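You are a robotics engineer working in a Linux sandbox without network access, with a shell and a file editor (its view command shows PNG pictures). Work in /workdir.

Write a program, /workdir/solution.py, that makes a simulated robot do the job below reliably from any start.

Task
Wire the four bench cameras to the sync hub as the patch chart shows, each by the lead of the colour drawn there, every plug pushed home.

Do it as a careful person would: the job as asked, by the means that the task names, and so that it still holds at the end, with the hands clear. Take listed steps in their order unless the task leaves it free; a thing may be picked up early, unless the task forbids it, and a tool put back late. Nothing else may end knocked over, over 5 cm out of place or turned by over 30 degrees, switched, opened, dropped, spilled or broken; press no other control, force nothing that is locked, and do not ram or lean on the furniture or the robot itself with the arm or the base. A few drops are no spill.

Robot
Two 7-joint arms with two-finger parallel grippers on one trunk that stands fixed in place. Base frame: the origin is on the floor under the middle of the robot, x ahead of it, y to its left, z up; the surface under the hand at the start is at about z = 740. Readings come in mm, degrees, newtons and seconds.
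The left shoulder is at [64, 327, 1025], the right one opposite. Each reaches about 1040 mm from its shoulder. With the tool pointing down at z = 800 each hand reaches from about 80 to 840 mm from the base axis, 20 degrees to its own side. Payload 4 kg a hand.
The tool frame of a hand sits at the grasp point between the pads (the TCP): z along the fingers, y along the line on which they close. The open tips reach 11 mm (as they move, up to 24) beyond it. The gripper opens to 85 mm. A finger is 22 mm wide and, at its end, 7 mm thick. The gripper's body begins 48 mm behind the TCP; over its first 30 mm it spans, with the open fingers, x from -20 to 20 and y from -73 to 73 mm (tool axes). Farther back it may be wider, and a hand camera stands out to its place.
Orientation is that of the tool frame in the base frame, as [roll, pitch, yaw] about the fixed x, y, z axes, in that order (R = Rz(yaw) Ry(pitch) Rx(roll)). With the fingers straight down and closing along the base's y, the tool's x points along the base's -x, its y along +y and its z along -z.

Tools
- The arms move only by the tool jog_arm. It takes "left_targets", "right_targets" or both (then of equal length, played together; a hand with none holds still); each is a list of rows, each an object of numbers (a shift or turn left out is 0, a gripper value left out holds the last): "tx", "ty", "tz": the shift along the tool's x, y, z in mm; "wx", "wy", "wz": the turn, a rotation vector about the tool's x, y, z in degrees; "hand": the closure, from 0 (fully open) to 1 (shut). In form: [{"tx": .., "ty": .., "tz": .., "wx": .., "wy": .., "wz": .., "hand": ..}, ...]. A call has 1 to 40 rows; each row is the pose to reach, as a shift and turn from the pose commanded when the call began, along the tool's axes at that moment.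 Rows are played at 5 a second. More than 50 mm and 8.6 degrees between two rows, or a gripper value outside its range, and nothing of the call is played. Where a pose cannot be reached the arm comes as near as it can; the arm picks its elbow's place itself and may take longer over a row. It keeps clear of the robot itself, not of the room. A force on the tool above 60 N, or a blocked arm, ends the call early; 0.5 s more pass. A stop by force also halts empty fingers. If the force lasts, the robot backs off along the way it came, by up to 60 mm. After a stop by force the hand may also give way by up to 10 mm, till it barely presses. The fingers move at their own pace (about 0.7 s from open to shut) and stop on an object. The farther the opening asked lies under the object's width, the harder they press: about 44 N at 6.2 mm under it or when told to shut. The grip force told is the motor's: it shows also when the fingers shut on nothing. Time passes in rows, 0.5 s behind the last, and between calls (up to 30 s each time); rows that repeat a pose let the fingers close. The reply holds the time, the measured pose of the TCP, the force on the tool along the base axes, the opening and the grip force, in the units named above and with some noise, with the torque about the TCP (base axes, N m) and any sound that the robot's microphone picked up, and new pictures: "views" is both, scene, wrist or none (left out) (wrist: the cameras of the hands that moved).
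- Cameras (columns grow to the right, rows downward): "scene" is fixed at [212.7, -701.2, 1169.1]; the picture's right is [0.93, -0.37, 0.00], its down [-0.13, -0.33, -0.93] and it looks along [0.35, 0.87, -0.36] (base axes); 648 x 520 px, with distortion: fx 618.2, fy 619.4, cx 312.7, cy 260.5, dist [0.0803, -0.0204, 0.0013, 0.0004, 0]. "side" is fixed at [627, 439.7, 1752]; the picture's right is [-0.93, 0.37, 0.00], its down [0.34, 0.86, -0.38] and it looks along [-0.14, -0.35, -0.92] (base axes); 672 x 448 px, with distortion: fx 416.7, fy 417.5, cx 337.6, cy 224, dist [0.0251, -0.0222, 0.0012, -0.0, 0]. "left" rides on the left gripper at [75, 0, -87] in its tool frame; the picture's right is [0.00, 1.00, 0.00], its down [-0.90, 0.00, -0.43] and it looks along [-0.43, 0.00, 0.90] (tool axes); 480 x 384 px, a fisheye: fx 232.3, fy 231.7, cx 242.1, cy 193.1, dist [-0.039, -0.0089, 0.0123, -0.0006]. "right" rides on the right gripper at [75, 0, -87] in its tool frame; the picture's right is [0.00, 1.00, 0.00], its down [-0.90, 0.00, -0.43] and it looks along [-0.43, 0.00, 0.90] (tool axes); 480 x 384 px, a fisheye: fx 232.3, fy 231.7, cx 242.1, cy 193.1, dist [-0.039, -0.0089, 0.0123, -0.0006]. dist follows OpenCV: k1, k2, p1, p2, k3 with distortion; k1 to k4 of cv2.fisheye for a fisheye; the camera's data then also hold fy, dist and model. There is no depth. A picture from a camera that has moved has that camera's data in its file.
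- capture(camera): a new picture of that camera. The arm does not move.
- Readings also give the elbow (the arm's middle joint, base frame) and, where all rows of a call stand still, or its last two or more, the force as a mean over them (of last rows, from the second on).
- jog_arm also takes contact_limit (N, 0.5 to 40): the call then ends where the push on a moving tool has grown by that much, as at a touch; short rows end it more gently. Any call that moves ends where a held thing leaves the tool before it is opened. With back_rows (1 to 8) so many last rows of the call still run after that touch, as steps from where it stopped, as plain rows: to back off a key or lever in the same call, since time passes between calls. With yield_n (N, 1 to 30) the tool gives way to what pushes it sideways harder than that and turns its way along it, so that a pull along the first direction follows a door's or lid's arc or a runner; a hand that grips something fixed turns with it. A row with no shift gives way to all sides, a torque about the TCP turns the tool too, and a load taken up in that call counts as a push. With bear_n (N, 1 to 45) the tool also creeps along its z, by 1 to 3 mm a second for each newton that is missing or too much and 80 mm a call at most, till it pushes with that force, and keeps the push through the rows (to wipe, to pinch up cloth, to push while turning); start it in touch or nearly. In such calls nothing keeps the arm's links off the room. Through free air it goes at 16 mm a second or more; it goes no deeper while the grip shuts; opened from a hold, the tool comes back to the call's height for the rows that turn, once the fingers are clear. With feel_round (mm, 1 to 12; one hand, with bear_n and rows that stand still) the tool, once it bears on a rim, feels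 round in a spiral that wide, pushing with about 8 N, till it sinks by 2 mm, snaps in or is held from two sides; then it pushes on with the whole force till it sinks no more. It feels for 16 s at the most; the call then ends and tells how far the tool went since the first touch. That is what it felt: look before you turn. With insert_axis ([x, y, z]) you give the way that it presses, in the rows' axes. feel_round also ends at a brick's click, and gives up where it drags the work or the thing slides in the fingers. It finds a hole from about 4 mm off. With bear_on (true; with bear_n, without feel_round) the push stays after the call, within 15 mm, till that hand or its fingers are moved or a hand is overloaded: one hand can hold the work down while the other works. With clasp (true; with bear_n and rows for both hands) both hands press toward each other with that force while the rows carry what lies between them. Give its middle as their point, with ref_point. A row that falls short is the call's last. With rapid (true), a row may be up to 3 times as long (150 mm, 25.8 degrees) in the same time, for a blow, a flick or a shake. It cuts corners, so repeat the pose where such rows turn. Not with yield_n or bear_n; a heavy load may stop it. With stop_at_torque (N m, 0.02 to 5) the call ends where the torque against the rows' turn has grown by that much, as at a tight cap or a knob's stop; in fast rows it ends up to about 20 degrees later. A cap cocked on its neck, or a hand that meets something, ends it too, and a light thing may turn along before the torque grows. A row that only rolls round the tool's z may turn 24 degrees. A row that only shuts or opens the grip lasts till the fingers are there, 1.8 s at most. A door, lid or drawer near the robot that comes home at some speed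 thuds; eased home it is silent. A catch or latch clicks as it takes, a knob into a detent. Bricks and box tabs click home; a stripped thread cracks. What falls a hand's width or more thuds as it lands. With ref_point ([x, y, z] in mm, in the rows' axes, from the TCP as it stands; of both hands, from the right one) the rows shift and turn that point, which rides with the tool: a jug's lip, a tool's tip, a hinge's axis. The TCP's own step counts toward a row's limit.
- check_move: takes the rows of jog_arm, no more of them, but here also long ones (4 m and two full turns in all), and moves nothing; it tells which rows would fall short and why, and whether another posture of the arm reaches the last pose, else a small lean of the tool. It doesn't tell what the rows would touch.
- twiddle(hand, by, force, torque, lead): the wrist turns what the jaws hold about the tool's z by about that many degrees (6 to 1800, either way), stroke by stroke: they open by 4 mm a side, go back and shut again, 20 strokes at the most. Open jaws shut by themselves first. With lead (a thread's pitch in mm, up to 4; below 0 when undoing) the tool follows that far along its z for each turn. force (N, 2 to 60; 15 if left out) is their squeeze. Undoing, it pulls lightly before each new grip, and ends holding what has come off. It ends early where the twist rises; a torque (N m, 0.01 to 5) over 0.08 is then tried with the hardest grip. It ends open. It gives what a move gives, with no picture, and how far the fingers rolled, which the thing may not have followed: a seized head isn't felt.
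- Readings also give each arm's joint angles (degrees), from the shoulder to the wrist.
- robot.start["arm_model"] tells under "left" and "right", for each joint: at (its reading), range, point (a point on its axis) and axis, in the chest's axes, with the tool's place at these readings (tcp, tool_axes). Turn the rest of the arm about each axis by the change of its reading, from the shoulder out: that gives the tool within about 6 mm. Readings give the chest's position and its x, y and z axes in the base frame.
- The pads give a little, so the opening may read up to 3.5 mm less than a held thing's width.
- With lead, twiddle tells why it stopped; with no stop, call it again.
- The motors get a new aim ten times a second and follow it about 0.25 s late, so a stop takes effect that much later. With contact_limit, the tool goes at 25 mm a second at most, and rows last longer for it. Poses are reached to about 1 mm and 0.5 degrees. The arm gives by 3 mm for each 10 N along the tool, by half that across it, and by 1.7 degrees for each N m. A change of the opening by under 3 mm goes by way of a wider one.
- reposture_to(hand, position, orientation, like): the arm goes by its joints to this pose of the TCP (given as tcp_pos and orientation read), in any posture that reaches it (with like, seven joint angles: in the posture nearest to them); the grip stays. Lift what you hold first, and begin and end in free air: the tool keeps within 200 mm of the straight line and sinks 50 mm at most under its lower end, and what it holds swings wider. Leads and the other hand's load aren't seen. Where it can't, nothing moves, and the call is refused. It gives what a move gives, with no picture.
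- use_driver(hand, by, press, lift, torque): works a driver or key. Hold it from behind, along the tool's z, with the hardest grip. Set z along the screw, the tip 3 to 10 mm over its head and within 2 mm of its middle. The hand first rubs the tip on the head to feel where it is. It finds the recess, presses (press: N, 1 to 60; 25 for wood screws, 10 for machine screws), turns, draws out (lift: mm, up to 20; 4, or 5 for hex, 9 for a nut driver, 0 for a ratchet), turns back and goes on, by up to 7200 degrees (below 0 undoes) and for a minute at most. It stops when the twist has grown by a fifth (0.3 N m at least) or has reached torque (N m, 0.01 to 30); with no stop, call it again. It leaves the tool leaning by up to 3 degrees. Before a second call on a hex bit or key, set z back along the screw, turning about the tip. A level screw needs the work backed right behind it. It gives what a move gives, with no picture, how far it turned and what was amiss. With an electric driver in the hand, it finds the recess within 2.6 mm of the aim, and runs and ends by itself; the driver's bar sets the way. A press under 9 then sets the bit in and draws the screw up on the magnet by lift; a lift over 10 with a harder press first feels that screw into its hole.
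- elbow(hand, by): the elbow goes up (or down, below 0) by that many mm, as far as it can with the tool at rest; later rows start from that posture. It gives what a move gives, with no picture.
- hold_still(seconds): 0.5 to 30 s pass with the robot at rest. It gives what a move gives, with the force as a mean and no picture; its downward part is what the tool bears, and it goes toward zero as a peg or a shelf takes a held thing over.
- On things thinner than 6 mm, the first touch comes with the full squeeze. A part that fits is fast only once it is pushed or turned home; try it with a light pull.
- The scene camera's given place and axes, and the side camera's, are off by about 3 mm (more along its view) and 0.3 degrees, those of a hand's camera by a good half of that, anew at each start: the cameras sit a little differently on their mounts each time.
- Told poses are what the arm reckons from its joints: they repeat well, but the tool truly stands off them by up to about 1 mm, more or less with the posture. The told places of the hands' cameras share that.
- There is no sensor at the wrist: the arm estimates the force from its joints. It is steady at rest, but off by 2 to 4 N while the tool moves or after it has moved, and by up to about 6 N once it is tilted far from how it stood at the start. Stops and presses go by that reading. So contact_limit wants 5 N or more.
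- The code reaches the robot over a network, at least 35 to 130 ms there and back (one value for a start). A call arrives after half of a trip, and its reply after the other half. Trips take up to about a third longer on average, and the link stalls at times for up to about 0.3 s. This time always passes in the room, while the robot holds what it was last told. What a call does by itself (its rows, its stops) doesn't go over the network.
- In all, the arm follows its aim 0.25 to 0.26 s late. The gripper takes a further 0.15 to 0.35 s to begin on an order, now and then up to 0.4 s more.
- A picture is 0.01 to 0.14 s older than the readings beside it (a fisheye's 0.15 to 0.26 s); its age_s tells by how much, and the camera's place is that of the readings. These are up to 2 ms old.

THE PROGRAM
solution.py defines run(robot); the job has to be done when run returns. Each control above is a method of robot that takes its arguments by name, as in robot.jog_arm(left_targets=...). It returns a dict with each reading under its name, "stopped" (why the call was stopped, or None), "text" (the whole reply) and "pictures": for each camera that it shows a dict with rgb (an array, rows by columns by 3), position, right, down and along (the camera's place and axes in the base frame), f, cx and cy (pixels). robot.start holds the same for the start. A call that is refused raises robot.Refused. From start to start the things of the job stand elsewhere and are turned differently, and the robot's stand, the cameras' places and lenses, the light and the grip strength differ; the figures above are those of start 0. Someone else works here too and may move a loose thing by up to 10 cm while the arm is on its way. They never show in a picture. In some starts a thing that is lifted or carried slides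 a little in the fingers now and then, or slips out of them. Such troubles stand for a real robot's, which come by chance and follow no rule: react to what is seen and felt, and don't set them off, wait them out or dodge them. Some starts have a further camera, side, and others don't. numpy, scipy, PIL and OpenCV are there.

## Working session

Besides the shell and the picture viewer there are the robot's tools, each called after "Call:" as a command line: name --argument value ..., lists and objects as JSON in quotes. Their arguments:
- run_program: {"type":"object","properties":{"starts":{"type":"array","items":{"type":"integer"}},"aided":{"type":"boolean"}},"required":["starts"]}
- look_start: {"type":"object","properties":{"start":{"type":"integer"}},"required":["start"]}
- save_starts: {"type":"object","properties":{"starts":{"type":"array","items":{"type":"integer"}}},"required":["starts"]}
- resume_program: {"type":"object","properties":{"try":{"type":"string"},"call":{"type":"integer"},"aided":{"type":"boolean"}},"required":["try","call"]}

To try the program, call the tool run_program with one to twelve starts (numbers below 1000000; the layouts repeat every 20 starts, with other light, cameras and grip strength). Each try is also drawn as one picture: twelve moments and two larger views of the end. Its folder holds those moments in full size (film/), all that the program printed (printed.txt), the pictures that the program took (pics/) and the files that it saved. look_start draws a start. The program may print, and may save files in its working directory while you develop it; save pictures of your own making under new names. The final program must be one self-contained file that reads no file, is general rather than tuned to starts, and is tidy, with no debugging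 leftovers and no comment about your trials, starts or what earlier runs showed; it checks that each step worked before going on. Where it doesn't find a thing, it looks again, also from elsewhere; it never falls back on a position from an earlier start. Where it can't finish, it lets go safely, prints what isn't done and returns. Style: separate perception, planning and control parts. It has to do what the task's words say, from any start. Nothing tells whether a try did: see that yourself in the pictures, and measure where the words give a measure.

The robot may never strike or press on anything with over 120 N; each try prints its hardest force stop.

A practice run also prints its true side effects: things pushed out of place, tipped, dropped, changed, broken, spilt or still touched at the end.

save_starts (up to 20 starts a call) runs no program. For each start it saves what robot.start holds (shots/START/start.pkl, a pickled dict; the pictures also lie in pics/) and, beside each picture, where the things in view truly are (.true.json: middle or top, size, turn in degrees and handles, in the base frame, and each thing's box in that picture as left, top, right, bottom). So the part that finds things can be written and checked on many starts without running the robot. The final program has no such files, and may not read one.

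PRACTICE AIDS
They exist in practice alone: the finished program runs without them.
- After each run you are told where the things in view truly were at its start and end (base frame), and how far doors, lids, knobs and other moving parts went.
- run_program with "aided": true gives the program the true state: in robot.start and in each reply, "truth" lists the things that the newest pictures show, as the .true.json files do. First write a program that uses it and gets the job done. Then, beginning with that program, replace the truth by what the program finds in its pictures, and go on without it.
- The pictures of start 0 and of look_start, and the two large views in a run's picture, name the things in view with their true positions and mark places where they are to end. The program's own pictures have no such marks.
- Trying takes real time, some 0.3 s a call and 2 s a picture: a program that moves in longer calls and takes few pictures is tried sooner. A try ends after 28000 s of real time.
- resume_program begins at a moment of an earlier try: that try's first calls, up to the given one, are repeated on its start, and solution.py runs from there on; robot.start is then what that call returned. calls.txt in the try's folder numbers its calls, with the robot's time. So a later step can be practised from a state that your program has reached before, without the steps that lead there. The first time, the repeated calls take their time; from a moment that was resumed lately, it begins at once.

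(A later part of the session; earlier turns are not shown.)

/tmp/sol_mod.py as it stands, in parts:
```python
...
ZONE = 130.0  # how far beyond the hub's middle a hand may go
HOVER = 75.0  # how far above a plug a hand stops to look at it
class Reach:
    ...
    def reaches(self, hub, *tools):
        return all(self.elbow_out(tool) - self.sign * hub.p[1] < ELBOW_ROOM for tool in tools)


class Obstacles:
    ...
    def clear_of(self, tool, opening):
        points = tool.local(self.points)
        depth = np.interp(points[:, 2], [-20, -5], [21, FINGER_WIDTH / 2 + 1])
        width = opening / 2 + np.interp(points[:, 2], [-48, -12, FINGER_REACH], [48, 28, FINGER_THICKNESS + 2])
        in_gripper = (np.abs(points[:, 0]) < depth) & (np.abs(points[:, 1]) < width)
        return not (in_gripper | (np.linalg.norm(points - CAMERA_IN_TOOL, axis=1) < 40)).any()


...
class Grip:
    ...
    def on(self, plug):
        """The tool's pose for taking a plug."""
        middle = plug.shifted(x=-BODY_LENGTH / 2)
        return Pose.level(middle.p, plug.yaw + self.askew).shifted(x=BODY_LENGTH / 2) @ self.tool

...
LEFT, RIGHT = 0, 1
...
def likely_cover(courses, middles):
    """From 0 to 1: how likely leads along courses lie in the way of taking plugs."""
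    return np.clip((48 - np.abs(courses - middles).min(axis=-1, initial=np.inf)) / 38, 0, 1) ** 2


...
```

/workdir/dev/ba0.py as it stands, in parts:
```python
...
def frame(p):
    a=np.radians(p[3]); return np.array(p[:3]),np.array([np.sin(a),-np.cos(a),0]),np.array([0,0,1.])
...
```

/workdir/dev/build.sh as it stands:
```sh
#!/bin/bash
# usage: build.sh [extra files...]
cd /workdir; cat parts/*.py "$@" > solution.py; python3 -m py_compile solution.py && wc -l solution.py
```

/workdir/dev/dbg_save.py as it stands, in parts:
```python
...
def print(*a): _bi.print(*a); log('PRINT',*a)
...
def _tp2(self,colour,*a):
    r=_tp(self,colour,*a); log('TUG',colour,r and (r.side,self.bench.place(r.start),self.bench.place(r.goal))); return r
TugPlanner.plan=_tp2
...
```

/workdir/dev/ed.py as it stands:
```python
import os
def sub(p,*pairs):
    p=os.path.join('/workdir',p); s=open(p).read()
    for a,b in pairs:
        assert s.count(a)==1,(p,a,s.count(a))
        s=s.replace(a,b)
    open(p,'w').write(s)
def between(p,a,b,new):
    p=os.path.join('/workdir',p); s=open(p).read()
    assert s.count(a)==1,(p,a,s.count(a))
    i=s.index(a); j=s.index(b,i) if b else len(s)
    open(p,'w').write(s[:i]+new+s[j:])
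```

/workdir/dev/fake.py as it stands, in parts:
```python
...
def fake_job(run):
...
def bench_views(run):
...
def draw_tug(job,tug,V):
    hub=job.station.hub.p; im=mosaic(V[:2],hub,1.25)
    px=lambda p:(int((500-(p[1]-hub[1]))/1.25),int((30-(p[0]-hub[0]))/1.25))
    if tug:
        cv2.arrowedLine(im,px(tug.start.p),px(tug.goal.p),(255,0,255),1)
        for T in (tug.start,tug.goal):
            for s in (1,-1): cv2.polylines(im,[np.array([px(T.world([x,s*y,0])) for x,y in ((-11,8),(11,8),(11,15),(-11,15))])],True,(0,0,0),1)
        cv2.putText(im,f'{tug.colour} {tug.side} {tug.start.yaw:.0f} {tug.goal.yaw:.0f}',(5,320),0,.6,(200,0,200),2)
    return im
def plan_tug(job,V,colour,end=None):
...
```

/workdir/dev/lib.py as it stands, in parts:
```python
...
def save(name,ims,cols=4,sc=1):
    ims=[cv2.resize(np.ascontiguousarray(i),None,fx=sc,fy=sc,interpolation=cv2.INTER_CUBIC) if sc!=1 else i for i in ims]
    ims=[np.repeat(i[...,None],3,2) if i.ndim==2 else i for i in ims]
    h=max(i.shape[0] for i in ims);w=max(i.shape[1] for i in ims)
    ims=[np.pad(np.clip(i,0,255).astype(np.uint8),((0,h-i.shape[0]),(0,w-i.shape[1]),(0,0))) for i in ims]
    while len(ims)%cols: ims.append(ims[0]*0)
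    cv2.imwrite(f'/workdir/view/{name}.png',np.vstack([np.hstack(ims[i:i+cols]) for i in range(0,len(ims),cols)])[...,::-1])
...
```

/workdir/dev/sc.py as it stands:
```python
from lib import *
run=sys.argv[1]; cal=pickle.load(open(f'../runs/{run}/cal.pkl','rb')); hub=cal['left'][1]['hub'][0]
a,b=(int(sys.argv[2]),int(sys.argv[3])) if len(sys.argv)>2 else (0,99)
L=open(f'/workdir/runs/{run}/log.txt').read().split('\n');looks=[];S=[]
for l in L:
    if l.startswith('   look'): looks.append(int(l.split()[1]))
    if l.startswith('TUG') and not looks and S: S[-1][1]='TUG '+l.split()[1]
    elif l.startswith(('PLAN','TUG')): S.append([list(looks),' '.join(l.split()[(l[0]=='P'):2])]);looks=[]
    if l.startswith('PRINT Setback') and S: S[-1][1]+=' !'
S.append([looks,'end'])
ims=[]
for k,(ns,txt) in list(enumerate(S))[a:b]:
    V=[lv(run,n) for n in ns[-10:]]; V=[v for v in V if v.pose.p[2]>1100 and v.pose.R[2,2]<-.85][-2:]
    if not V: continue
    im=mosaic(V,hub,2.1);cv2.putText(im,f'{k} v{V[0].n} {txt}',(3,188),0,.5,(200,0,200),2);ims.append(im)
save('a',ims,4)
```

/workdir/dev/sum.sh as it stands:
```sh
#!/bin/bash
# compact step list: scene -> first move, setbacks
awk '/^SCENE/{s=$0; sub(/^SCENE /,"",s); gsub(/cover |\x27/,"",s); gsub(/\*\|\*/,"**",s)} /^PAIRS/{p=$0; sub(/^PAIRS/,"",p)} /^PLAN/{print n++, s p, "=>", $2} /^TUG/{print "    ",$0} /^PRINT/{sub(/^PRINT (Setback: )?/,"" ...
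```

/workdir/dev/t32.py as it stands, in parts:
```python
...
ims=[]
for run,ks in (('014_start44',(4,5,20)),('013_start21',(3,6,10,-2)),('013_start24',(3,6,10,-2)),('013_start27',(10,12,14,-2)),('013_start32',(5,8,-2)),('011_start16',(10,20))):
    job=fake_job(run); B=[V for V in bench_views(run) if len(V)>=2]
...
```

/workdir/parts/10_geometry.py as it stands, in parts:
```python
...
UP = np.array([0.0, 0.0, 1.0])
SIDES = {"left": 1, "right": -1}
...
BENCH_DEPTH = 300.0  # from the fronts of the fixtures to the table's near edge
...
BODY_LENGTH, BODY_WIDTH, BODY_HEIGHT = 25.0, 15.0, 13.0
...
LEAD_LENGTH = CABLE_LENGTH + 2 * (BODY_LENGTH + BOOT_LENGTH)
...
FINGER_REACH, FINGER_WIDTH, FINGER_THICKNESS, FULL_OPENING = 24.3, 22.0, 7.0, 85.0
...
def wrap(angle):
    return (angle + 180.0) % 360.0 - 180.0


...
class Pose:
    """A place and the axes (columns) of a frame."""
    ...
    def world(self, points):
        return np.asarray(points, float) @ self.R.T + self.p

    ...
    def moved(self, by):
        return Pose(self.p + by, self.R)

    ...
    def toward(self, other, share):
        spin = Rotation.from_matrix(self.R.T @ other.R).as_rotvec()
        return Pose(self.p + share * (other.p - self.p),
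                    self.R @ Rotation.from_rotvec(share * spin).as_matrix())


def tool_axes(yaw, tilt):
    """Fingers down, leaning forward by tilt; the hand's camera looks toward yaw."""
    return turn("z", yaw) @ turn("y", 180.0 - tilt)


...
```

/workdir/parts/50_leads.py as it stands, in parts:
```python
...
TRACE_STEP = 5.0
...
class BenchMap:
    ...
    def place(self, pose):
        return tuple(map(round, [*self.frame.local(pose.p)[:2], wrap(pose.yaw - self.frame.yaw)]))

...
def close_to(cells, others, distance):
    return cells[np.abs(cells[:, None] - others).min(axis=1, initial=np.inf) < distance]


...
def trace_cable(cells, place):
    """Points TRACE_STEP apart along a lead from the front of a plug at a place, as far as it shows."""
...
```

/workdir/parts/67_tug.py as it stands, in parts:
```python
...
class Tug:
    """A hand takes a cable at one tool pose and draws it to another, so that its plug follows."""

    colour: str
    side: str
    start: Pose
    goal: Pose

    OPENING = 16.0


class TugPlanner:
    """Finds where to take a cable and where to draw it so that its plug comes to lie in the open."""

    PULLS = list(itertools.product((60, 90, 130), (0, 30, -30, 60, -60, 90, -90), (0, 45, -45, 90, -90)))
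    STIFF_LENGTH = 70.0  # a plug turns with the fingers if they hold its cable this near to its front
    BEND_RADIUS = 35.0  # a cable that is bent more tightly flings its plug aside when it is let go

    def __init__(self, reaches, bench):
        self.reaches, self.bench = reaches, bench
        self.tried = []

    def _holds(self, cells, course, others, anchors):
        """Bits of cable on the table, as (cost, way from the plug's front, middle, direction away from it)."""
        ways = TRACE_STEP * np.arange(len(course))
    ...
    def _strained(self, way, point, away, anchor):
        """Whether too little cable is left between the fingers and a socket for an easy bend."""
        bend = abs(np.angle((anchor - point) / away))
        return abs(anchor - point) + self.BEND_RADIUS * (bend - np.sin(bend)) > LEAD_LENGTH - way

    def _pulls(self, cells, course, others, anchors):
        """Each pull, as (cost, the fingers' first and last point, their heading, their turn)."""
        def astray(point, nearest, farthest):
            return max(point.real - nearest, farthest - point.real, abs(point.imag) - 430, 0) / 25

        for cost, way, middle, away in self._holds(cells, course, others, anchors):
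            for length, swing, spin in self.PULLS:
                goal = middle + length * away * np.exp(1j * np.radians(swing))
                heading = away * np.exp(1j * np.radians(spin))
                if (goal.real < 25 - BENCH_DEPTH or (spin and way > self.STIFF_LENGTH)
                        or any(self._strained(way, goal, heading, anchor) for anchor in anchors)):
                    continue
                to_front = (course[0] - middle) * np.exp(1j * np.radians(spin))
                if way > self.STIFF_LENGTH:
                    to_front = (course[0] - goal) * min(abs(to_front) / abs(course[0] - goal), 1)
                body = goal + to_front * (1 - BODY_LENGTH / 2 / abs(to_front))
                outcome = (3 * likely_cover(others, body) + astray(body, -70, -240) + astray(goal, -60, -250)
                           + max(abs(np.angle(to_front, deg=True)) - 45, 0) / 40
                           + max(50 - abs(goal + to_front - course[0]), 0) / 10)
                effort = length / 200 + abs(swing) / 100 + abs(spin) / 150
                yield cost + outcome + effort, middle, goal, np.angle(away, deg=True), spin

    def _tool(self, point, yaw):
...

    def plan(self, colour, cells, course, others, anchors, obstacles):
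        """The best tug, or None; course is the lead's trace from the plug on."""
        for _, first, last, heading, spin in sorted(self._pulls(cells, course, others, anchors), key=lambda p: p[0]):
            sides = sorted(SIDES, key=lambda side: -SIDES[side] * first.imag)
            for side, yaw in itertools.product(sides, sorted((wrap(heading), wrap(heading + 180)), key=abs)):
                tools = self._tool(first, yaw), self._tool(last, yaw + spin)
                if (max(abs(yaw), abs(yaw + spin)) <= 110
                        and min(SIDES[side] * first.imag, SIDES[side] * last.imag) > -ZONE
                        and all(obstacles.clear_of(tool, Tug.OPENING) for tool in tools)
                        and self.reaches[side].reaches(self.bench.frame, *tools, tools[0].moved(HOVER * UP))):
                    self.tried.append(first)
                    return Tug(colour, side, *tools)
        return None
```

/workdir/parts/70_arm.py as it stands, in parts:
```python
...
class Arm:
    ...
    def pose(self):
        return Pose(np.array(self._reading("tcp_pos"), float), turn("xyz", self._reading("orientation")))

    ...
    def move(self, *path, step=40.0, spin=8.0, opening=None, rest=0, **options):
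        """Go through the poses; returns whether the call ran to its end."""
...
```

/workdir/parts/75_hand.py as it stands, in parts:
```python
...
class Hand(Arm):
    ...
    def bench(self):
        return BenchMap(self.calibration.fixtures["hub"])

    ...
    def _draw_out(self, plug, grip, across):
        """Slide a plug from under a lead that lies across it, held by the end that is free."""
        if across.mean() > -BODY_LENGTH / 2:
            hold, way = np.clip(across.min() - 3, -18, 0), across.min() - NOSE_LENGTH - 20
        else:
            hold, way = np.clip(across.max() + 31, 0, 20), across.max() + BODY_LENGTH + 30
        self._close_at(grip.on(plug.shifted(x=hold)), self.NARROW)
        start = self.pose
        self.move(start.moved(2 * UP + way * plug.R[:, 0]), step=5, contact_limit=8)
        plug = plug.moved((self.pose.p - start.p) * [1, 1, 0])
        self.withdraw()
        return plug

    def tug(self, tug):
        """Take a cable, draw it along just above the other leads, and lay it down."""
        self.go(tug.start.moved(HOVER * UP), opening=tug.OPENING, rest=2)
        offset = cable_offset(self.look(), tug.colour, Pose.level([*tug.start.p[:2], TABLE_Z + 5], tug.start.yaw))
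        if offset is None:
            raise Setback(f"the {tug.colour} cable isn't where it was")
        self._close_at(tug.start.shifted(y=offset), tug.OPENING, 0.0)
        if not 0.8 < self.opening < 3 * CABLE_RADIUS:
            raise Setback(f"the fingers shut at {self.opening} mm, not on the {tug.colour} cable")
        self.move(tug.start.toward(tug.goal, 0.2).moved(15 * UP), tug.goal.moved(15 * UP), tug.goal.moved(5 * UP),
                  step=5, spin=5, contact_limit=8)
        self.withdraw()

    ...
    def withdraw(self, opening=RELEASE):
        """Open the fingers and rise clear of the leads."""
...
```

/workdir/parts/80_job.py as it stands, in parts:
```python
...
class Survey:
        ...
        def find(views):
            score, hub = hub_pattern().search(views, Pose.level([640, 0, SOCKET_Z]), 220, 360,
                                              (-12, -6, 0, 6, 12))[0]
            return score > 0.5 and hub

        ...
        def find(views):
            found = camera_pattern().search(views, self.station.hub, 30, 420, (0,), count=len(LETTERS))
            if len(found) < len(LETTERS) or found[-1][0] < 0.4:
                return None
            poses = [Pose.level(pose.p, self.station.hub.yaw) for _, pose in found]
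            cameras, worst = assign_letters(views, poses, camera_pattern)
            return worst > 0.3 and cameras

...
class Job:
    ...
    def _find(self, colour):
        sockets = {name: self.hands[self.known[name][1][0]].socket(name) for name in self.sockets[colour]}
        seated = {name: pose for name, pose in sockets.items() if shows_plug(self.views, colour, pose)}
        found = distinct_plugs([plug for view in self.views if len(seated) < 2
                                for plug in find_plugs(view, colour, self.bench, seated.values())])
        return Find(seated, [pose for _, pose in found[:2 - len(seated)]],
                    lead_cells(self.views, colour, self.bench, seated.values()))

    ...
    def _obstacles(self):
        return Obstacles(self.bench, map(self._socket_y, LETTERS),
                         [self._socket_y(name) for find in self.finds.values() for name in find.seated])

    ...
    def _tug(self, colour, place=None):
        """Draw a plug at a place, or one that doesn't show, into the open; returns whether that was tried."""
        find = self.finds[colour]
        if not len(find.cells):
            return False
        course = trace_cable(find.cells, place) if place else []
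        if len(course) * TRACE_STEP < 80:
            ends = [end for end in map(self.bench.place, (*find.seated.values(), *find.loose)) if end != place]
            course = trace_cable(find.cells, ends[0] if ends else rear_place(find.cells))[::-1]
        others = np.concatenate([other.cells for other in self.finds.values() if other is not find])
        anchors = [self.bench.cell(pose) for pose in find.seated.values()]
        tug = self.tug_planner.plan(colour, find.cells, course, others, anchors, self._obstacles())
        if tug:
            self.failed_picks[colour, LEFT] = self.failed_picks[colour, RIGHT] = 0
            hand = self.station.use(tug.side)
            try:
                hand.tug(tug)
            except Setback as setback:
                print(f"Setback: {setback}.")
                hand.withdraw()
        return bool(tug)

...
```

```bash
cd /workdir/dev && python - <<'E'
from ed import *
sub('parts/67_tug.py',
('''    """A hand takes a cable at one tool pose and draws it to another, so that its plug follows."""
''','''    """A hand takes a cable at one tool pose and draws it, so high, to another, so that its plug follows."""
'''),
("    goal: Pose\n","    goal: Pose\n    height: float\n"),
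('''        """Each pull, as (cost, the fingers' first and last point, their heading, their turn)."""''',
 '''        """Each pull, as (cost, the fingers' first and last point, their heading, turn and height)."""'''),
("np.angle(away, deg=True), spin\n",'''np.angle(away, deg=True), spin, 15

    def _hauls(self, cells, course, others, anchors, outward):
        """Each pull that lifts a plug from below the table's edge and swings it in, to the outward side."""
        hanging = np.full(max(int(LEAD_LENGTH / TRACE_STEP) - len(course), 0), course[0])
        for cost, way, middle, away in self._holds(cells, np.r_[hanging, course], others, anchors):
            for length in (130, 90, 50):
                goal, heading = complex(-200, middle.imag + outward * length), np.angle(away, deg=True)
                if not any(self._strained(way, goal, -1j * outward, anchor) for anchor in anchors):
                    yield cost - length / 100, middle, goal, heading, wrap(-90 * outward - heading), min(way, 200)
'''),
('''    def plan(self, colour, cells, course, others, anchors, obstacles):
        """The best tug, or None; course is the lead's trace from the plug on."""
        for _, first, last, heading, spin in sorted(self._pulls(cells, course, others, anchors), key=lambda p: p[0]):
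''','''    def plan(self, colour, cells, course, others, anchors, outward, obstacles):
        """The best tug, or None. course is the lead's trace from the plug on; outward is 1 for a left plug."""
        lead = cells, course, others, anchors
        hangs = course[0].real < 10 - BENCH_DEPTH and len(close_to(cells, course, 15)) > 0.85 * len(cells)
        pulls = self._hauls(*lead, outward) if hangs else self._pulls(*lead)
        for _, first, last, heading, spin, height in sorted(pulls, key=lambda pull: pull[0]):
'''),
("Tug(colour, side, *tools)","Tug(colour, side, *tools, height)"))
sub('parts/75_hand.py',
('''        """Take a cable, draw it along just above the other leads, and lay it down."""''','''        """Take a cable, draw it along above the other leads, and lay it down."""'''),
('''        self.move(tug.start.toward(tug.goal, 0.2).moved(15 * UP), tug.goal.moved(15 * UP), tug.goal.moved(5 * UP),
                  step=5, spin=5, contact_limit=8)
''','''        for tool in (tug.start.toward(tug.goal, 0.3).moved(tug.height * UP), tug.goal.moved(tug.height * UP)):
            if not self.move(tool, step=8, spin=5, contact_limit=8):
                break
        self.move(self.pose.moved((tug.goal.p[2] + 5 - self.pose.p[2]) * UP), step=8, contact_limit=8)
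'''))
sub('parts/80_job.py',
("        tug = self.tug_planner.plan(colour, find.cells, course, others, anchors, self._obstacles())\n",
"""        leftward = self.sockets[colour][RIGHT] in find.seated if anchors else course[0].imag > course[-1].imag
        tug = self.tug_planner.plan(colour, find.cells, course, others, anchors, 1 if leftward else -1,
                                    self._obstacles())
"""))
E
cat > t24.py <<'E'
from fake import *
ims=[]
for run,k,c,e in [('016_start75',11,'yellow',0),('016_start75',12,None,None),('016_start75',16,None,None),('016_start69',8,'red',0),('016_start64',5,'green',None),('016_start68',7,'green',1),('016_start78',12,'red',0),('014_start44',5,'yellow',0),('013_start21',10,'blue',0),('013_start24',10,'green',1),('013_start27',10,'green',0),('013_start32',5,'blue',1)]:
    job=fake_job(run); V=[V for V in bench_views(run) if len(V)>=2][k]; t=time.time()
    if run[:3]=='016' and V[-1].pose.p[2]>1100: V=V[-2:]
    try: tug=plan_tug(job,V,c,e)
    except Exception as x: print(run,repr(x)); continue
    im=draw_tug(job,tug,V)[:,100:700].copy(); cv2.putText(im,f'{run[-2:]} {k} {c} {tug and tug.height}',(2,290),0,.6,(200,0,200),2); ims.append(im[:300])
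save('a',ims,3)
E
python t24.py; cat mkresume.py; grep -n -B3 -A3 '^TUG' ../runs/016_start75/log.txt | grep -E 'TUG|#' | cut -c1-70 | head -12
```

```text
import sys,pickle,base64
run=sys.argv[1]; s=int(run.split('start')[1])%20
st=pickle.load(open(f'/workdir/shots/{s}/start.pkl','rb'))
cal=pickle.load(open(f'/workdir/runs/{run}/cal.pkl','rb'))
blob=base64.b64encode(pickle.dumps((cal,{k:st[k] for k in ('arm_model','chest position','chest axes')}))).decode()
open('/tmp/resume_part.py','w').write(f'''
import base64 as _b64
_cal,_st=_pk.loads(_b64.b64decode("{blob}"))
def _sr3(self):
    for k,h in self.station.hands.items():
        h.calibration.mount=_cal[k][0]; h.calibration.fixtures={{n:Pose(*p) for n,p in _cal[k][1].items()}}
    self.station.hub=self.station.hands['left'].calibration.fixtures['hub']
    _pk.dump(_cal,open('cal.pkl','wb'))
    return {{'A':('yellow',3),'B':('red',5),'C':('green',2),'D':('blue',4)}}
Survey.run=_sr3
_run3=run
def run(robot):
    for k,v in _st.items(): robot.start.setdefault(k,v)
    _run3(robot)
''')
293:TUG yellow ('left', (-191, 152, 8), (-320, 134, 8))
294-   #214 l 310.3 9 [368.5 133.6 839.3] 7.7 F [-0.3 -0.7 -1.1] w 16.
296-   #216 l 311.4 2 [369.3 131.8 786.9] 7.8 F [ 0.5 -0.6 -1.6] w 16.
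319-   #239 l 347.6 6 [ 434.7  280.1 1025.2] -0.3 F [-0.5 -1.7 -2.1] w
320-   #240 r 349.4 6 [ 344.2 -219.5  955. ] -0.4 F [0.  0.2 0.3] w 19
322:TUG yellow ('left', (-279, 26, -31), (-202, -20, -31))
323-   #242 r 351.7 6 [ 433.4 -319.7 1025.9] -0.3 F [-0.8 -1.2 -0.9] w
324-   #243 l 354.7 12 [280.5   6.6 839. ] -31.0 F [-1.4 -0.2 -1.8] w 
349-   #268 l 390.8 6 [ 434.9  280.1 1024.8] -0.3 F [-0.8 -1.  -1.2] w
350-   #269 r 392.5 6 [ 343.9 -220.6  954.7] 0.1 F [-0.2 -0.8 -0.2] w 
352:TUG yellow ('right', (-290, -5, -32), (-239, -36, -77))
353-   #271 r 395.4 8 [269.4 -23.3 840. ] -32.1 F [-0.3 -1.   0.6] w 1
```

View /workdir/view/a.png

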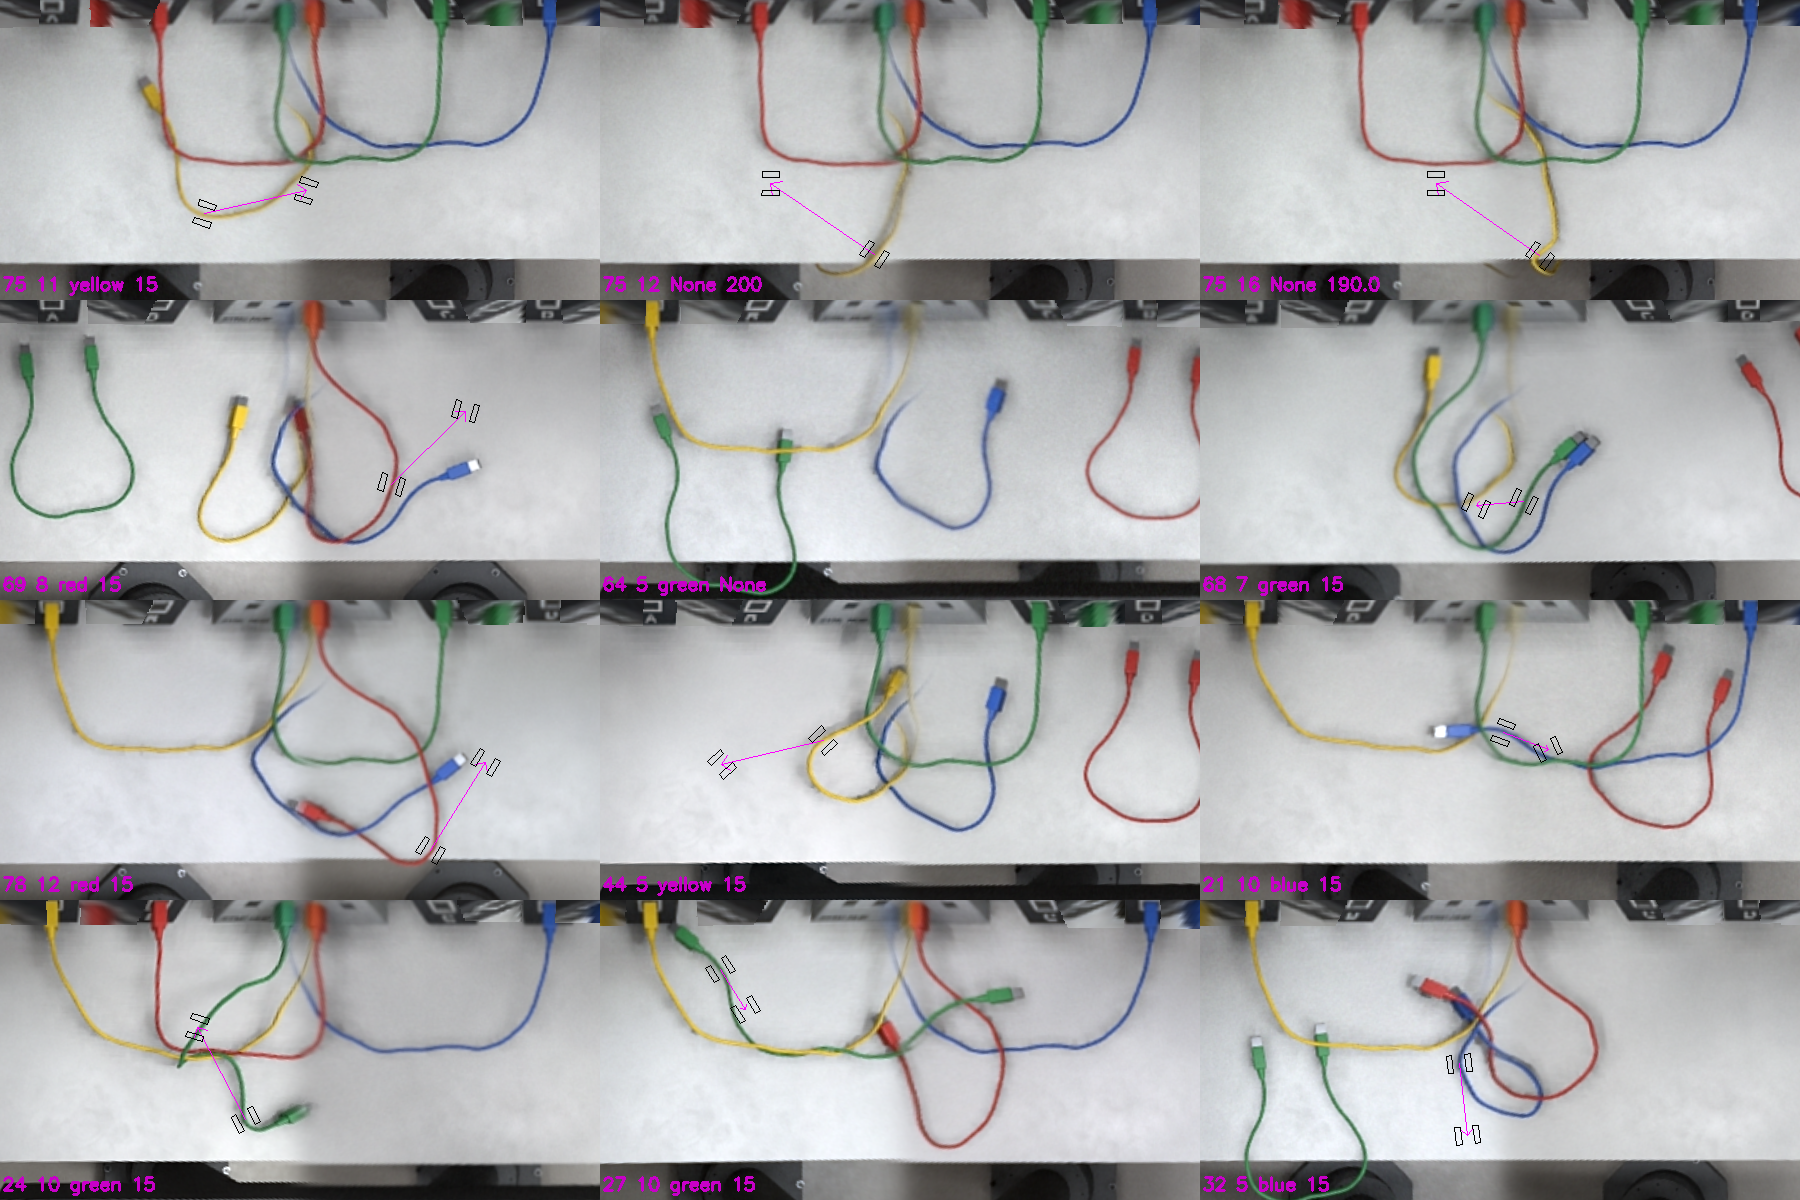

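```bash
cd /workdir/dev && python - <<'E'
from ed import *
sub('parts/67_tug.py',
("(course[0] - goal) * min(abs(to_front) / abs(course[0] - goal), 1)","(course[0] - goal) * min((0.3 * abs(to_front) + 0.7 * way) / abs(course[0] - goal), 1)"),
("goal.real < 25 - BENCH_DEPTH","goal.real < 15 - BENCH_DEPTH"),("BEND_RADIUS = 35.0","BEND_RADIUS = 25.0"))
E
python t24.py; python - <<'E'
from fake import *
job=fake_job('016_start64'); V=[V for V in bench_views('016_start64') if len(V)>=2][5][-2:]
job.views=V; f=job._find('green'); print([job.bench.place(p) for p in f.loose], len(f.cells))
print(trace_cable(f.cells,job.bench.place(f.loose[0]))[::6].round())
E
```

```text
[(-117, 301, 22), (-147, 145, -7)] 963
[-117.+301.j -145.+290.j -174.+282.j -204.+282.j -233.+288.j -263.+289.j -291.+281.j -313.+260.j -324.+232.j]
```

View /workdir/view/a.png

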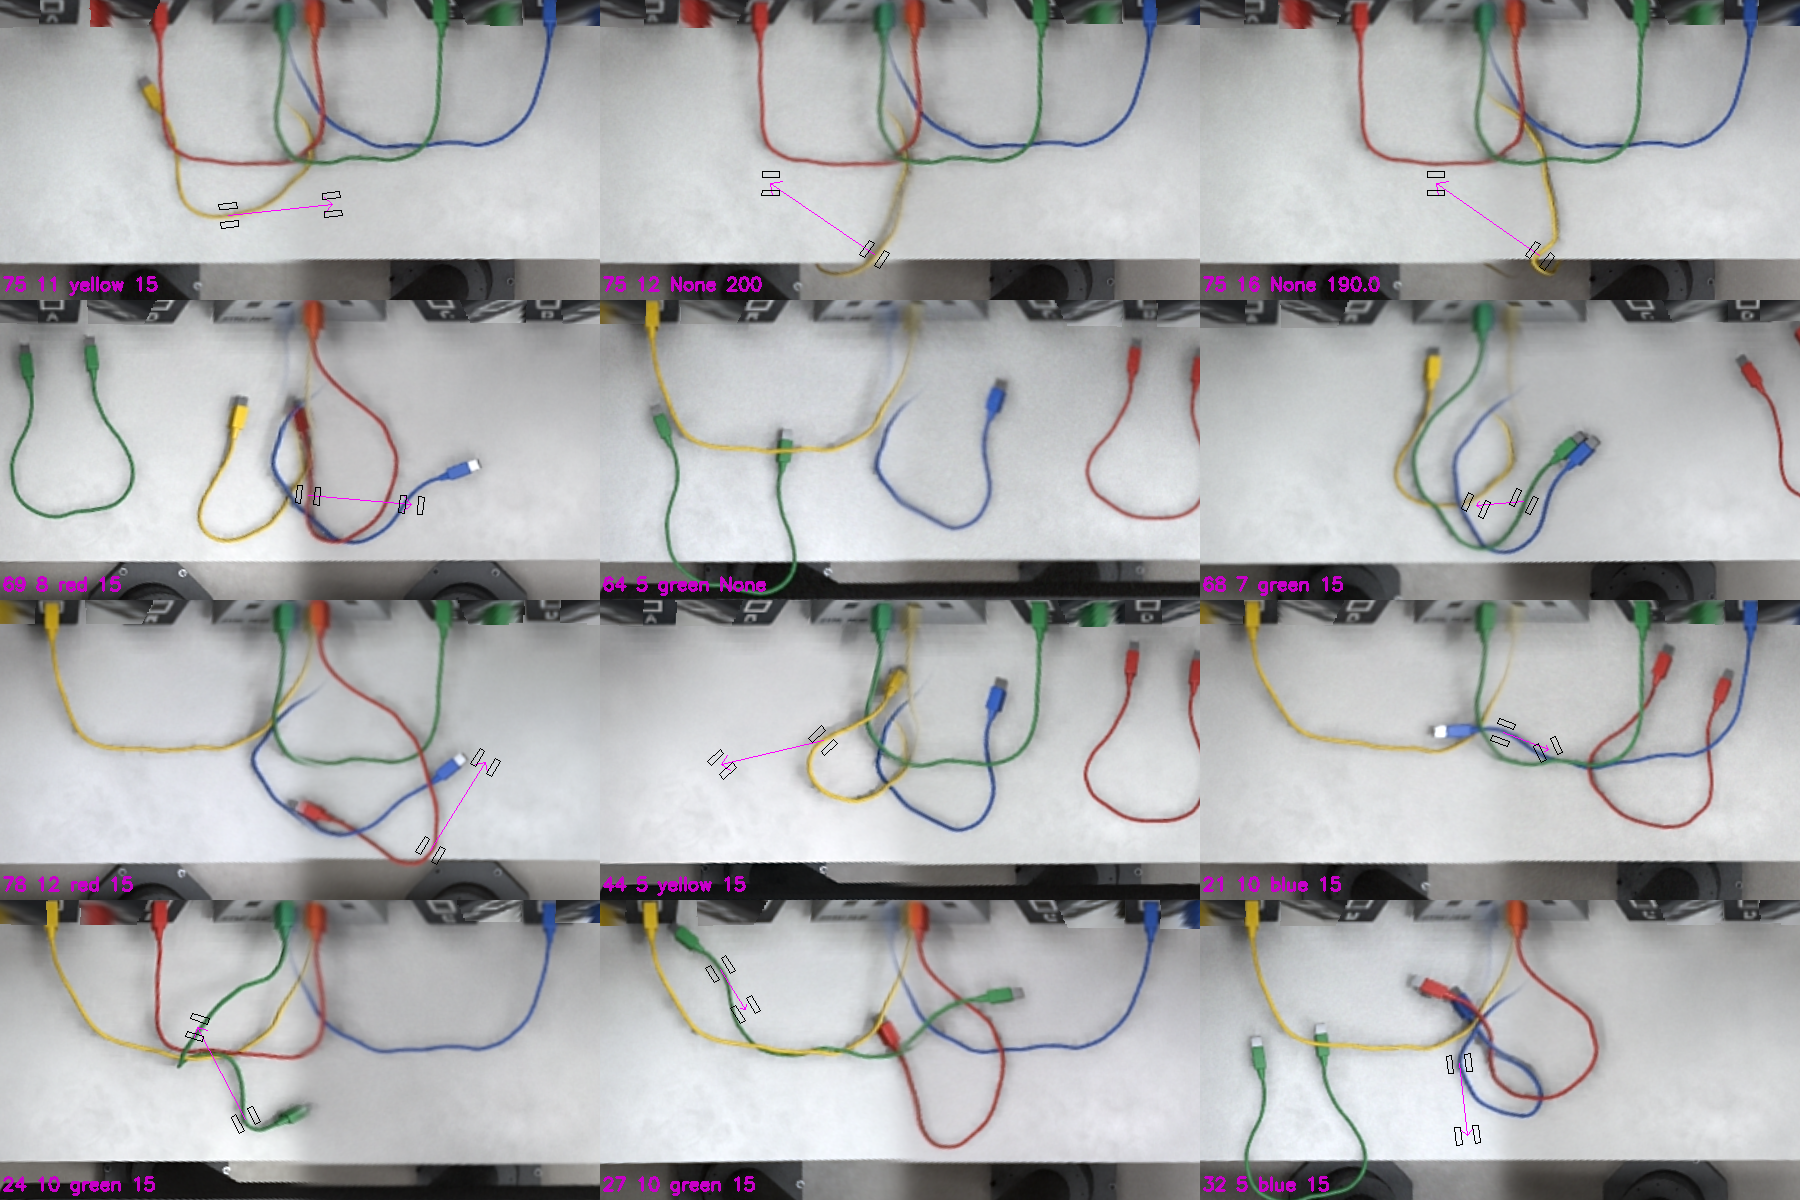

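```bash
cd /workdir/dev && python - <<'E'
from fake import *
job=fake_job('016_start64'); V=[V for V in bench_views('016_start64') if len(V)>=2][5]
print([(v.n,v.pose.p.round()) for v in V])
tp=job.tug_planner; old=tp._pulls; oh=tp._hauls
def p2(cells,course,others,anchors):
    r=list(old(cells,course,others,anchors)); print('pulls',len(r),course[::6].round()); return r
def h2(cells,course,*a):
    r=list(oh(cells,course,*a)); print('hauls',len(r),course[::6].round(),len(close_to(cells,course,15)),len(cells),r[:3]); return r
tp._pulls=p2; tp._hauls=h2
print(plan_tug(job,V[-2:],'green',None))
E
```

```text
[(45, array([ 307.,  378., 1117.])), (46, array([ 306., -220., 1114.])), (47, array([ 317.,  168., 1017.])), (48, array([ 318.,  -12., 1014.]))]
pulls 350 [-326.+208.j -323.+237.j -310.+264.j -287.+283.j -258.+289.j -228.+287.j -199.+281.j -169.+283.j -140.+292.j]
Tug(colour='green', side='left', start=Pose(p=array([341.69, 362.93, 766.04]), R=array([[-0.98, -0.19,  0.  ],
       [-0.19,  0.98,  0.  ],
       [-0.  ,  0.  , -1.  ]])), goal=Pose(p=array([439.87, 448.13, 766.04]), R=array([[-0.98, -0.19,  0.  ],
       [-0.19,  0.98,  0.  ],
       [-0.  ,  0.  , -1.  ]])), height=15)
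```

```bash
cd /workdir/dev && python - <<'E'
from fake import *
job=fake_job('016_start64'); V=[V for V in bench_views('016_start64') if len(V)>=2][5]
tp=job.tug_planner; old=tp._pulls; oh=tp._hauls
def p2(cells,course,others,anchors):
    r=list(old(cells,course,others,anchors)); print('pulls',len(r),course[::6].round()); return r
def h2(cells,course,*a):
    r=list(oh(cells,course,*a)); print('hauls',len(r),course[::6].round(),len(close_to(cells,course,15)),len(cells),r[:3]); return r
tp._pulls=p2; tp._hauls=h2
print(plan_tug(job,V,'green',None)); print([job.bench.place(p) for p in job.finds['green'].loose])
E
```

```text
pulls 193 [-150.+150.j -180.+150.j -210.+152.j -239.+146.j -268.+137.j -297.+134.j -323.+147.j -333.+175.j -330.+205.j -324.+234.j -313.+262.j -290.+282.j -262.+289.j -232.+288.j
 -202.+281.j -173.+283.j -144.+291.j -116.+302.j]
None
[(-116, 302, 22), (-147, 145, -7)]
```

```bash
cd /workdir/dev && python mkresume.py 016_start75 && ./build.sh dev/dbg_save.py /tmp/resume_part.py; sed -n 238,242p ../runs/016_start75/calls.txt | cut -c1-100
```

```text
2136 solution.py
238 345.9 s capture
239 347.6 s jog_arm
240 349.4 s jog_arm
241 349.5 s capture
242 351.7 s jog_arm
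```

Call:
resume_program --try "016_start75" --call 240

```text
start 75: the program ran to its end; ended at 713 s after 211 calls; force stops 0; side effects: none; picture: runs/017_start75/film.png
truly, at the start (base frame, mm): yellow patch lead middle [358.0, 100.0, 743.0]; yellow plug middle [468.0, 168.0, 746.0], turned -77.0 degrees; yellow plug middle [487.0, 90.0, 746.0], turned -77.0 degrees; red patch lead middle [380.0, -323.0, 743.0]; red plug middle [484.0, -246.0, 746.0], turned -71.0 degrees; red plug middle [510.0, -322.0, 746.0], turned -71.0 degrees; green patch lead middle [302.0, 311.0, 743.0]; green plug middle [430.0, 329.0, 746.0], turned -100.0 degrees; green plug middle [416.0, 250.0, 746.0], turned -100.0 degrees; blue patch lead middle [368.0, -73.0, 743.0]; blue plug middle [495.0, -94.0, 746.0], turned -117.0 degrees; blue plug middle [459.0, -165.0, 746.0], turned -117.0 degrees; patch chart middle [804.0, 16.0, 918.0], turned -88.0 degrees
truly, at the end (base frame, mm): yellow patch lead middle [256.0, 102.0, 627.0]; yellow plug middle [251.0, 90.0, 407.0], turned -59.0 degrees; yellow plug middle [393.0, 59.0, 749.0], turned 164.0 degrees; red patch lead middle [428.0, 54.0, 763.0]; red plug middle [547.0, 169.0, 782.0], turned -90.0 degrees; red plug middle [546.0, -71.0, 782.0], turned -91.0 degrees; green patch lead middle [430.0, -89.0, 760.0]; green plug middle [546.0, 30.0, 782.0], turned -90.0 degrees; green plug middle [546.0, -210.0, 782.0], turned -91.0 degrees; blue patch lead middle [440.0, -184.0, 757.0]; blue plug middle [546.0, -38.0, 782.0], turned -90.0 degrees; blue plug middle [546.0, -330.0, 782.0], turned -90.0 degrees
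Giving up: no plug that is still loose is in sight and in reach.
Not done: the yellow lead to camera A, the yellow lead to port 3, the red lead to camera B, the red lead to port 5, the green lead to port 2, the green lead to camera C, the blue lead to port 4, the blue lead to camera D.
```

```bash
cd /workdir && dev/sum.sh 017_start75; grep -v look runs/017_start75/log.txt | cut -c1-75,128-230 | sed -n 4,22p; cd dev; python sc.py 017_start75
```

```text
     TUG yellow ('left', (-288, 30, -34), (-200, 160, -90))
     TUG yellow ('left', (-289, 55, -58), (-200, 185, -90))
     TUG yellow ('left', (-272, 44, -32), (-200, 174, -90))
     TUG yellow ('left', (-290, 79, -60), (-200, 209, -90))
     TUG yellow ('left', (-292, 102, -64), (-200, 232, -90))
     TUG yellow ('left', (-276, 85, -35), (-200, 215, -90))
     pop
     TUG yellow None
0 r:** g:** b:** [] rg1g rb1r gb1g => 0.0
     ! Giving up: no plug that is still loose is in sight and in reach.
     ! Not done: the yellow lead to camera A, the yellow lead to port 3, the red lead to camera B, the red lead to port 5, the green lead to port 2, the green lead to camera C, the blue lead
   #7 r 358.1 8 [ 443.6 -110.4  924.7] -0.0 F [-0.3 -1.2  0.4] w 19.6 E [28
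   #9 r 360.6 8 [ 432.9 -320.  1025.2] -0.0 F [-1.2 -1.4 -0.1] w 19.6 E [14
   #10 l 362.4 6 [395.2 359.6 924.9] -0.2 F [-1.4 -0.5 -1.3] w 19.6 E [152,
   #12 l 364.2 6 [ 434.7  280.1 1026.2] -0.2 F [-0.9  0.5 -2.1] w 19.6 E [1
   #13 r 366.0 6 [ 392.3 -398.8  925.1] -0.4 F [-0.2 -1.1 -0.4] w 19.6 E [1
   #15 r 368.2 6 [ 432.3 -320.4 1025.5] -0.2 F [ 0.8 -1.6  0.3] w 19.6 E [1
   #16 l 369.9 6 [345.1 180.1 954.6] -0.2 F [-0.2  0.9 -1.3] w 19.6 E [142,
   #18 l 371.7 6 [ 434.3  280.9 1025.3] 0.2 F [-0.2 -0.2 -3.1] w 19.6 E [15
   #19 r 373.5 6 [ 343.8 -220.2  954.7] -0.2 F [-0.6 -0.5  0. ] w 19.6 E [1
TUG yellow ('left', (-288, 30, -34), (-200, 160, -90))
   #21 r 375.8 6 [ 433.1 -319.9 1025.6] -0.2 F [ 0.1 -0.1  0.4] w 19.6 E [1
   #22 l 378.8 12 [270.8  10.2 839.9] -34.0 F [-0.5  0.  -1. ] w 16.4 E [25
   #24 l 379.8 2 [272.4  12.4 787.5] -34.5 F [-0.5  0.6 -0.8] w 16.4 E [279
   #25 l 381.3 3 [273.1  13.  764.9] -34.1 F [ 0.5 -0.8 -0.6] w 16.4 E [286ct_limit
   #26 l 382.9 3 [272.9  13.2 765.4] -34.1 F [ 0.9 -0.6 -0.1] w 3.6 E [286,
   #27 l 391.0 26 [298.1  45.1 941.2] -48.7 F [ 4.2 -0.4 -3.9] w 3.6 E [219ct_limit stopped in row 24 (left hand): the force on the tool changed by as much as was asked; the comm
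   #28 l 398.3 22 [292.7  44.8 771.2] -48.9 F [-0.5 -1.1 -0.9] w 3.6 E [303ct_limit
   #29 l 399.9 3 [292.7  44.8 771.2] -49.0 F [-0.5 -0.6 -1.7] w 19.6 E [303
   #30 l 401.9 7 [274.5  67.2 840.8] -49.0 F [-0.2  0.2 -0.5] w 19.6 E [258
```

View /workdir/view/a.png

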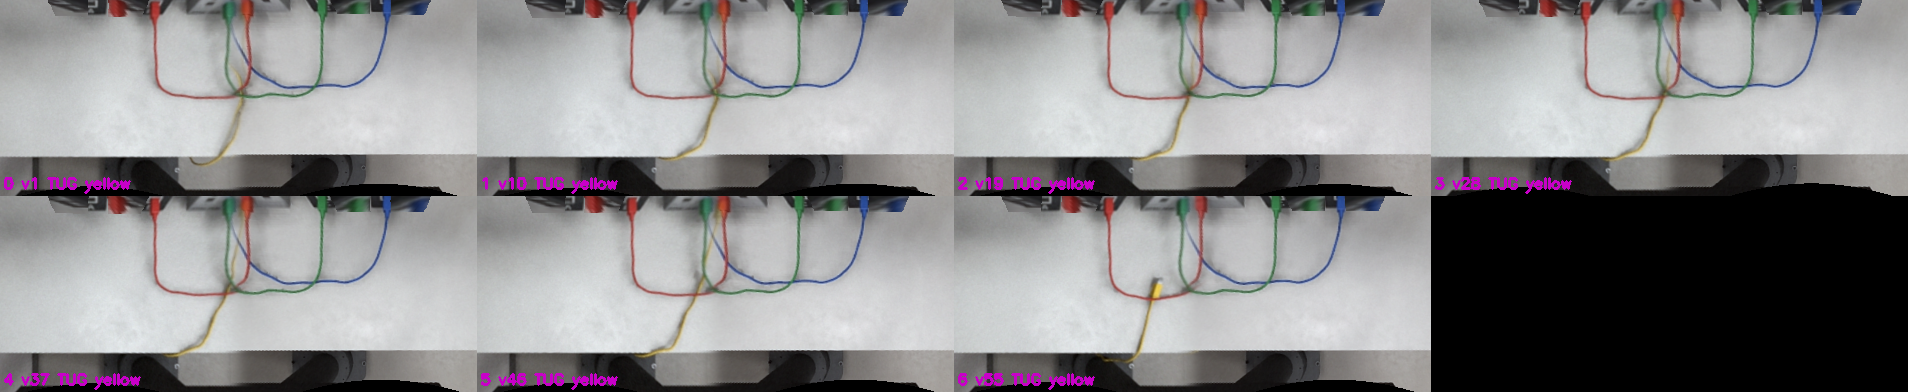

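```bash
cd /workdir && cat > parts/67_tug.py <<'E'


# ======================================================================================
# Planning: freeing a plug by its cable
# ======================================================================================


@dataclass
class Tug:
    """A hand takes a cable at one tool pose and draws it through others, so that its plug follows."""

    colour: str
    side: str
    start: Pose
    path: list

    OPENING = 16.0


class TugPlanner:
    """Finds where to take a cable and where to draw it so that its plug comes to lie in the open.

    A pull is (cost, the fingers' heading, their stops); a stop is (point, height, turn so far).
    """

    PULLS = list(itertools.product((60, 90, 130), (0, 30, -30, 60, -60, 90, -90), (0, 45, -45, 90, -90)))
    STIFF_LENGTH = 70.0  # a plug turns with the fingers if they hold its cable this near to its front
    BEND_RADIUS = 25.0  # a cable that is bent more tightly flings its plug aside when it is let go

    def __init__(self, reaches, bench):
        self.reaches, self.bench = reaches, bench
        self.tried = []

    def _holds(self, cells, course, others, anchors):
        """Bits of cable on the table, as (cost, way from the plug's front, middle, direction away from it)."""
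        ways = TRACE_STEP * np.arange(len(course))
        for k in np.flatnonzero((ways >= 60) & (ways < min(330, ways[-1] - 10)))[::2]:
            bit = close_to(cells, course[k:k + 1], 7)
            if len(bit) < 5:
                continue
            middle, away = bit.mean(), np.exp(1j * np.angle(course[k + 2] - course[k - 2]))
            if middle.real > 8 - BENCH_DEPTH and all(abs(middle - anchor) > 100 for anchor in anchors):
                room = np.abs(np.r_[others, course[np.abs(ways - ways[k]) > 40]] - middle).min()
                tries = sum(abs(middle - earlier) < 15 for earlier in self.tried)
                yield ways[k] / 120 + np.clip((22 - room) / 3, 0, 5) + tries, ways[k], middle, away

    def _strained(self, way, point, away, anchors):
        """Whether too little cable is left between the fingers and a socket for an easy bend."""
        spans = np.array(anchors) - point
        bends = np.abs(np.angle(spans / away))
        return (np.abs(spans) + self.BEND_RADIUS * (bends - np.sin(bends)) > LEAD_LENGTH - way).any()

    def _drags(self, cells, course, others, anchors):
        """The pulls that drag a plug over the table."""
        def astray(point, nearest, farthest):
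            return max(point.real - nearest, farthest - point.real, abs(point.imag) - 430, 0) / 25

        for cost, way, middle, away in self._holds(cells, course, others, anchors):
            for length, swing, spin in self.PULLS:
                goal, turned = middle + length * away * np.exp(1j * np.radians(swing)), np.exp(1j * np.radians(spin))
                if (goal.real < 15 - BENCH_DEPTH or (spin and way > self.STIFF_LENGTH)
                        or self._strained(way, goal, away * turned, anchors)):
                    continue
                to_front = (course[0] - middle) * turned
                if way > self.STIFF_LENGTH:
                    to_front = (course[0] - goal) * min((0.3 * abs(to_front) + 0.7 * way) / abs(course[0] - goal), 1)
                body = goal + to_front * (1 - BODY_LENGTH / 2 / abs(to_front))
                outcome = (3 * likely_cover(others, body) + astray(body, -70, -240) + astray(goal, -60, -250)
                           + max(abs(np.angle(to_front, deg=True)) - 45, 0) / 40
                           + max(50 - abs(goal + to_front - course[0]), 0) / 10)
                effort = length / 200 + abs(swing) / 100 + abs(spin) / 150
                stops = (middle, 0, 0), (0.8 * middle + 0.2 * goal, 15, 0.2 * spin), (goal, 15, spin)
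                yield cost + outcome + effort, np.angle(away, deg=True), stops

    def _hauls(self, cells, course, others, anchors, outward):
        """The pulls that lift a plug from below the table's edge and swing it in, to the outward side."""
        hanging = np.full(max(int(LEAD_LENGTH / TRACE_STEP) - len(course), 0), course[0])
        for cost, way, middle, away in self._holds(cells, np.r_[hanging, course], others, anchors):
            heading, aside = np.angle(away, deg=True), course[-1].imag + outward * 100
            spin, height = wrap(-90 * outward - heading), min(0.8 * way, 170)
            yield cost, heading, ((middle, 0, 0), (complex(-150, (middle.imag + course[-1].imag) / 2), height, spin / 2),
                                  (complex(-150, aside), height, spin), (complex(-190, aside), 30, spin))

    def _tool(self, point, height, yaw):
        place = self.bench.frame.world([point.real, point.imag, FINGER_REACH + 0.3 + height])
        return Pose(place, tool_axes(self.bench.frame.yaw + yaw, 0))

    def plan(self, colour, cells, course, others, anchors, outward, obstacles):
        """The best tug, or None. course is the lead's trace from the plug on; outward is 1 for a left plug."""
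        lead = cells, course, others, anchors
        hangs = course[0].real < 10 - BENCH_DEPTH and len(close_to(cells, course, 15)) > 0.85 * len(cells)
        for _, heading, stops in sorted(self._hauls(*lead, outward) if hangs else self._drags(*lead), key=lambda p: p[0]):
            sides = sorted(SIDES, key=lambda side: -SIDES[side] * stops[0][0].imag)
            for side, yaw in itertools.product(sides, sorted((wrap(heading), wrap(heading + 180)), key=abs)):
                tools = [self._tool(point, height, yaw + spin) for point, height, spin in stops]
                if (all(abs(yaw + spin) <= 110 and SIDES[side] * point.imag > -ZONE for point, _, spin in stops)
                        and all(obstacles.clear_of(tool, Tug.OPENING) for tool in tools)
                        and self.reaches[side].reaches(self.bench.frame, *tools, tools[0].moved(HOVER * UP))):
                    self.tried.append(stops[0][0])
                    return Tug(colour, side, tools[0], tools[1:])
        return None
E
cd dev && python - <<'E'
from ed import *
between('parts/75_hand.py','        for tool in (tug.start.toward','        self.withdraw()\n\n    def _close_at','''        all(self.move(tool, step=8, spin=5, contact_limit=8) for tool in tug.path)
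        self.move(self.pose.moved((tug.start.p[2] + 5 - self.pose.p[2]) * UP), step=8, contact_limit=8)
''')
sub('dev/dbg_save.py',('self.bench.place(r.goal)','self.bench.place(r.path[-1])'))
sub('dev/fake.py',('px(tug.goal.p)','px(tug.path[-1].p)'),('(tug.start,tug.goal)','(tug.start,tug.path[-1])'),('tug.goal.yaw','tug.path[-1].yaw'))
sub('dev/t24.py',(' {tug and tug.height}',''))
E
sed -n '/def tug/,/def _close_at/p' ../parts/75_hand.py; python t24.py; ./build.sh dev/dbg_save.py /tmp/resume_part.py
```

```text
    def tug(self, tug):
        """Take a cable, draw it along above the other leads, and lay it down."""
        self.go(tug.start.moved(HOVER * UP), opening=tug.OPENING, rest=2)
        offset = cable_offset(self.look(), tug.colour, Pose.level([*tug.start.p[:2], TABLE_Z + 5], tug.start.yaw))
        if offset is None:
            raise Setback(f"the {tug.colour} cable isn't where it was")
        self._close_at(tug.start.shifted(y=offset), tug.OPENING, 0.0)
        if not 0.8 < self.opening < 3 * CABLE_RADIUS:
            raise Setback(f"the fingers shut at {self.opening} mm, not on the {tug.colour} cable")
        all(self.move(tool, step=8, spin=5, contact_limit=8) for tool in tug.path)
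        self.move(self.pose.moved((tug.start.p[2] + 5 - self.pose.p[2]) * UP), step=8, contact_limit=8)
        self.withdraw()

    def _close_at(self, tool, opening, squeeze=SQUEEZE):
2135 solution.py
```

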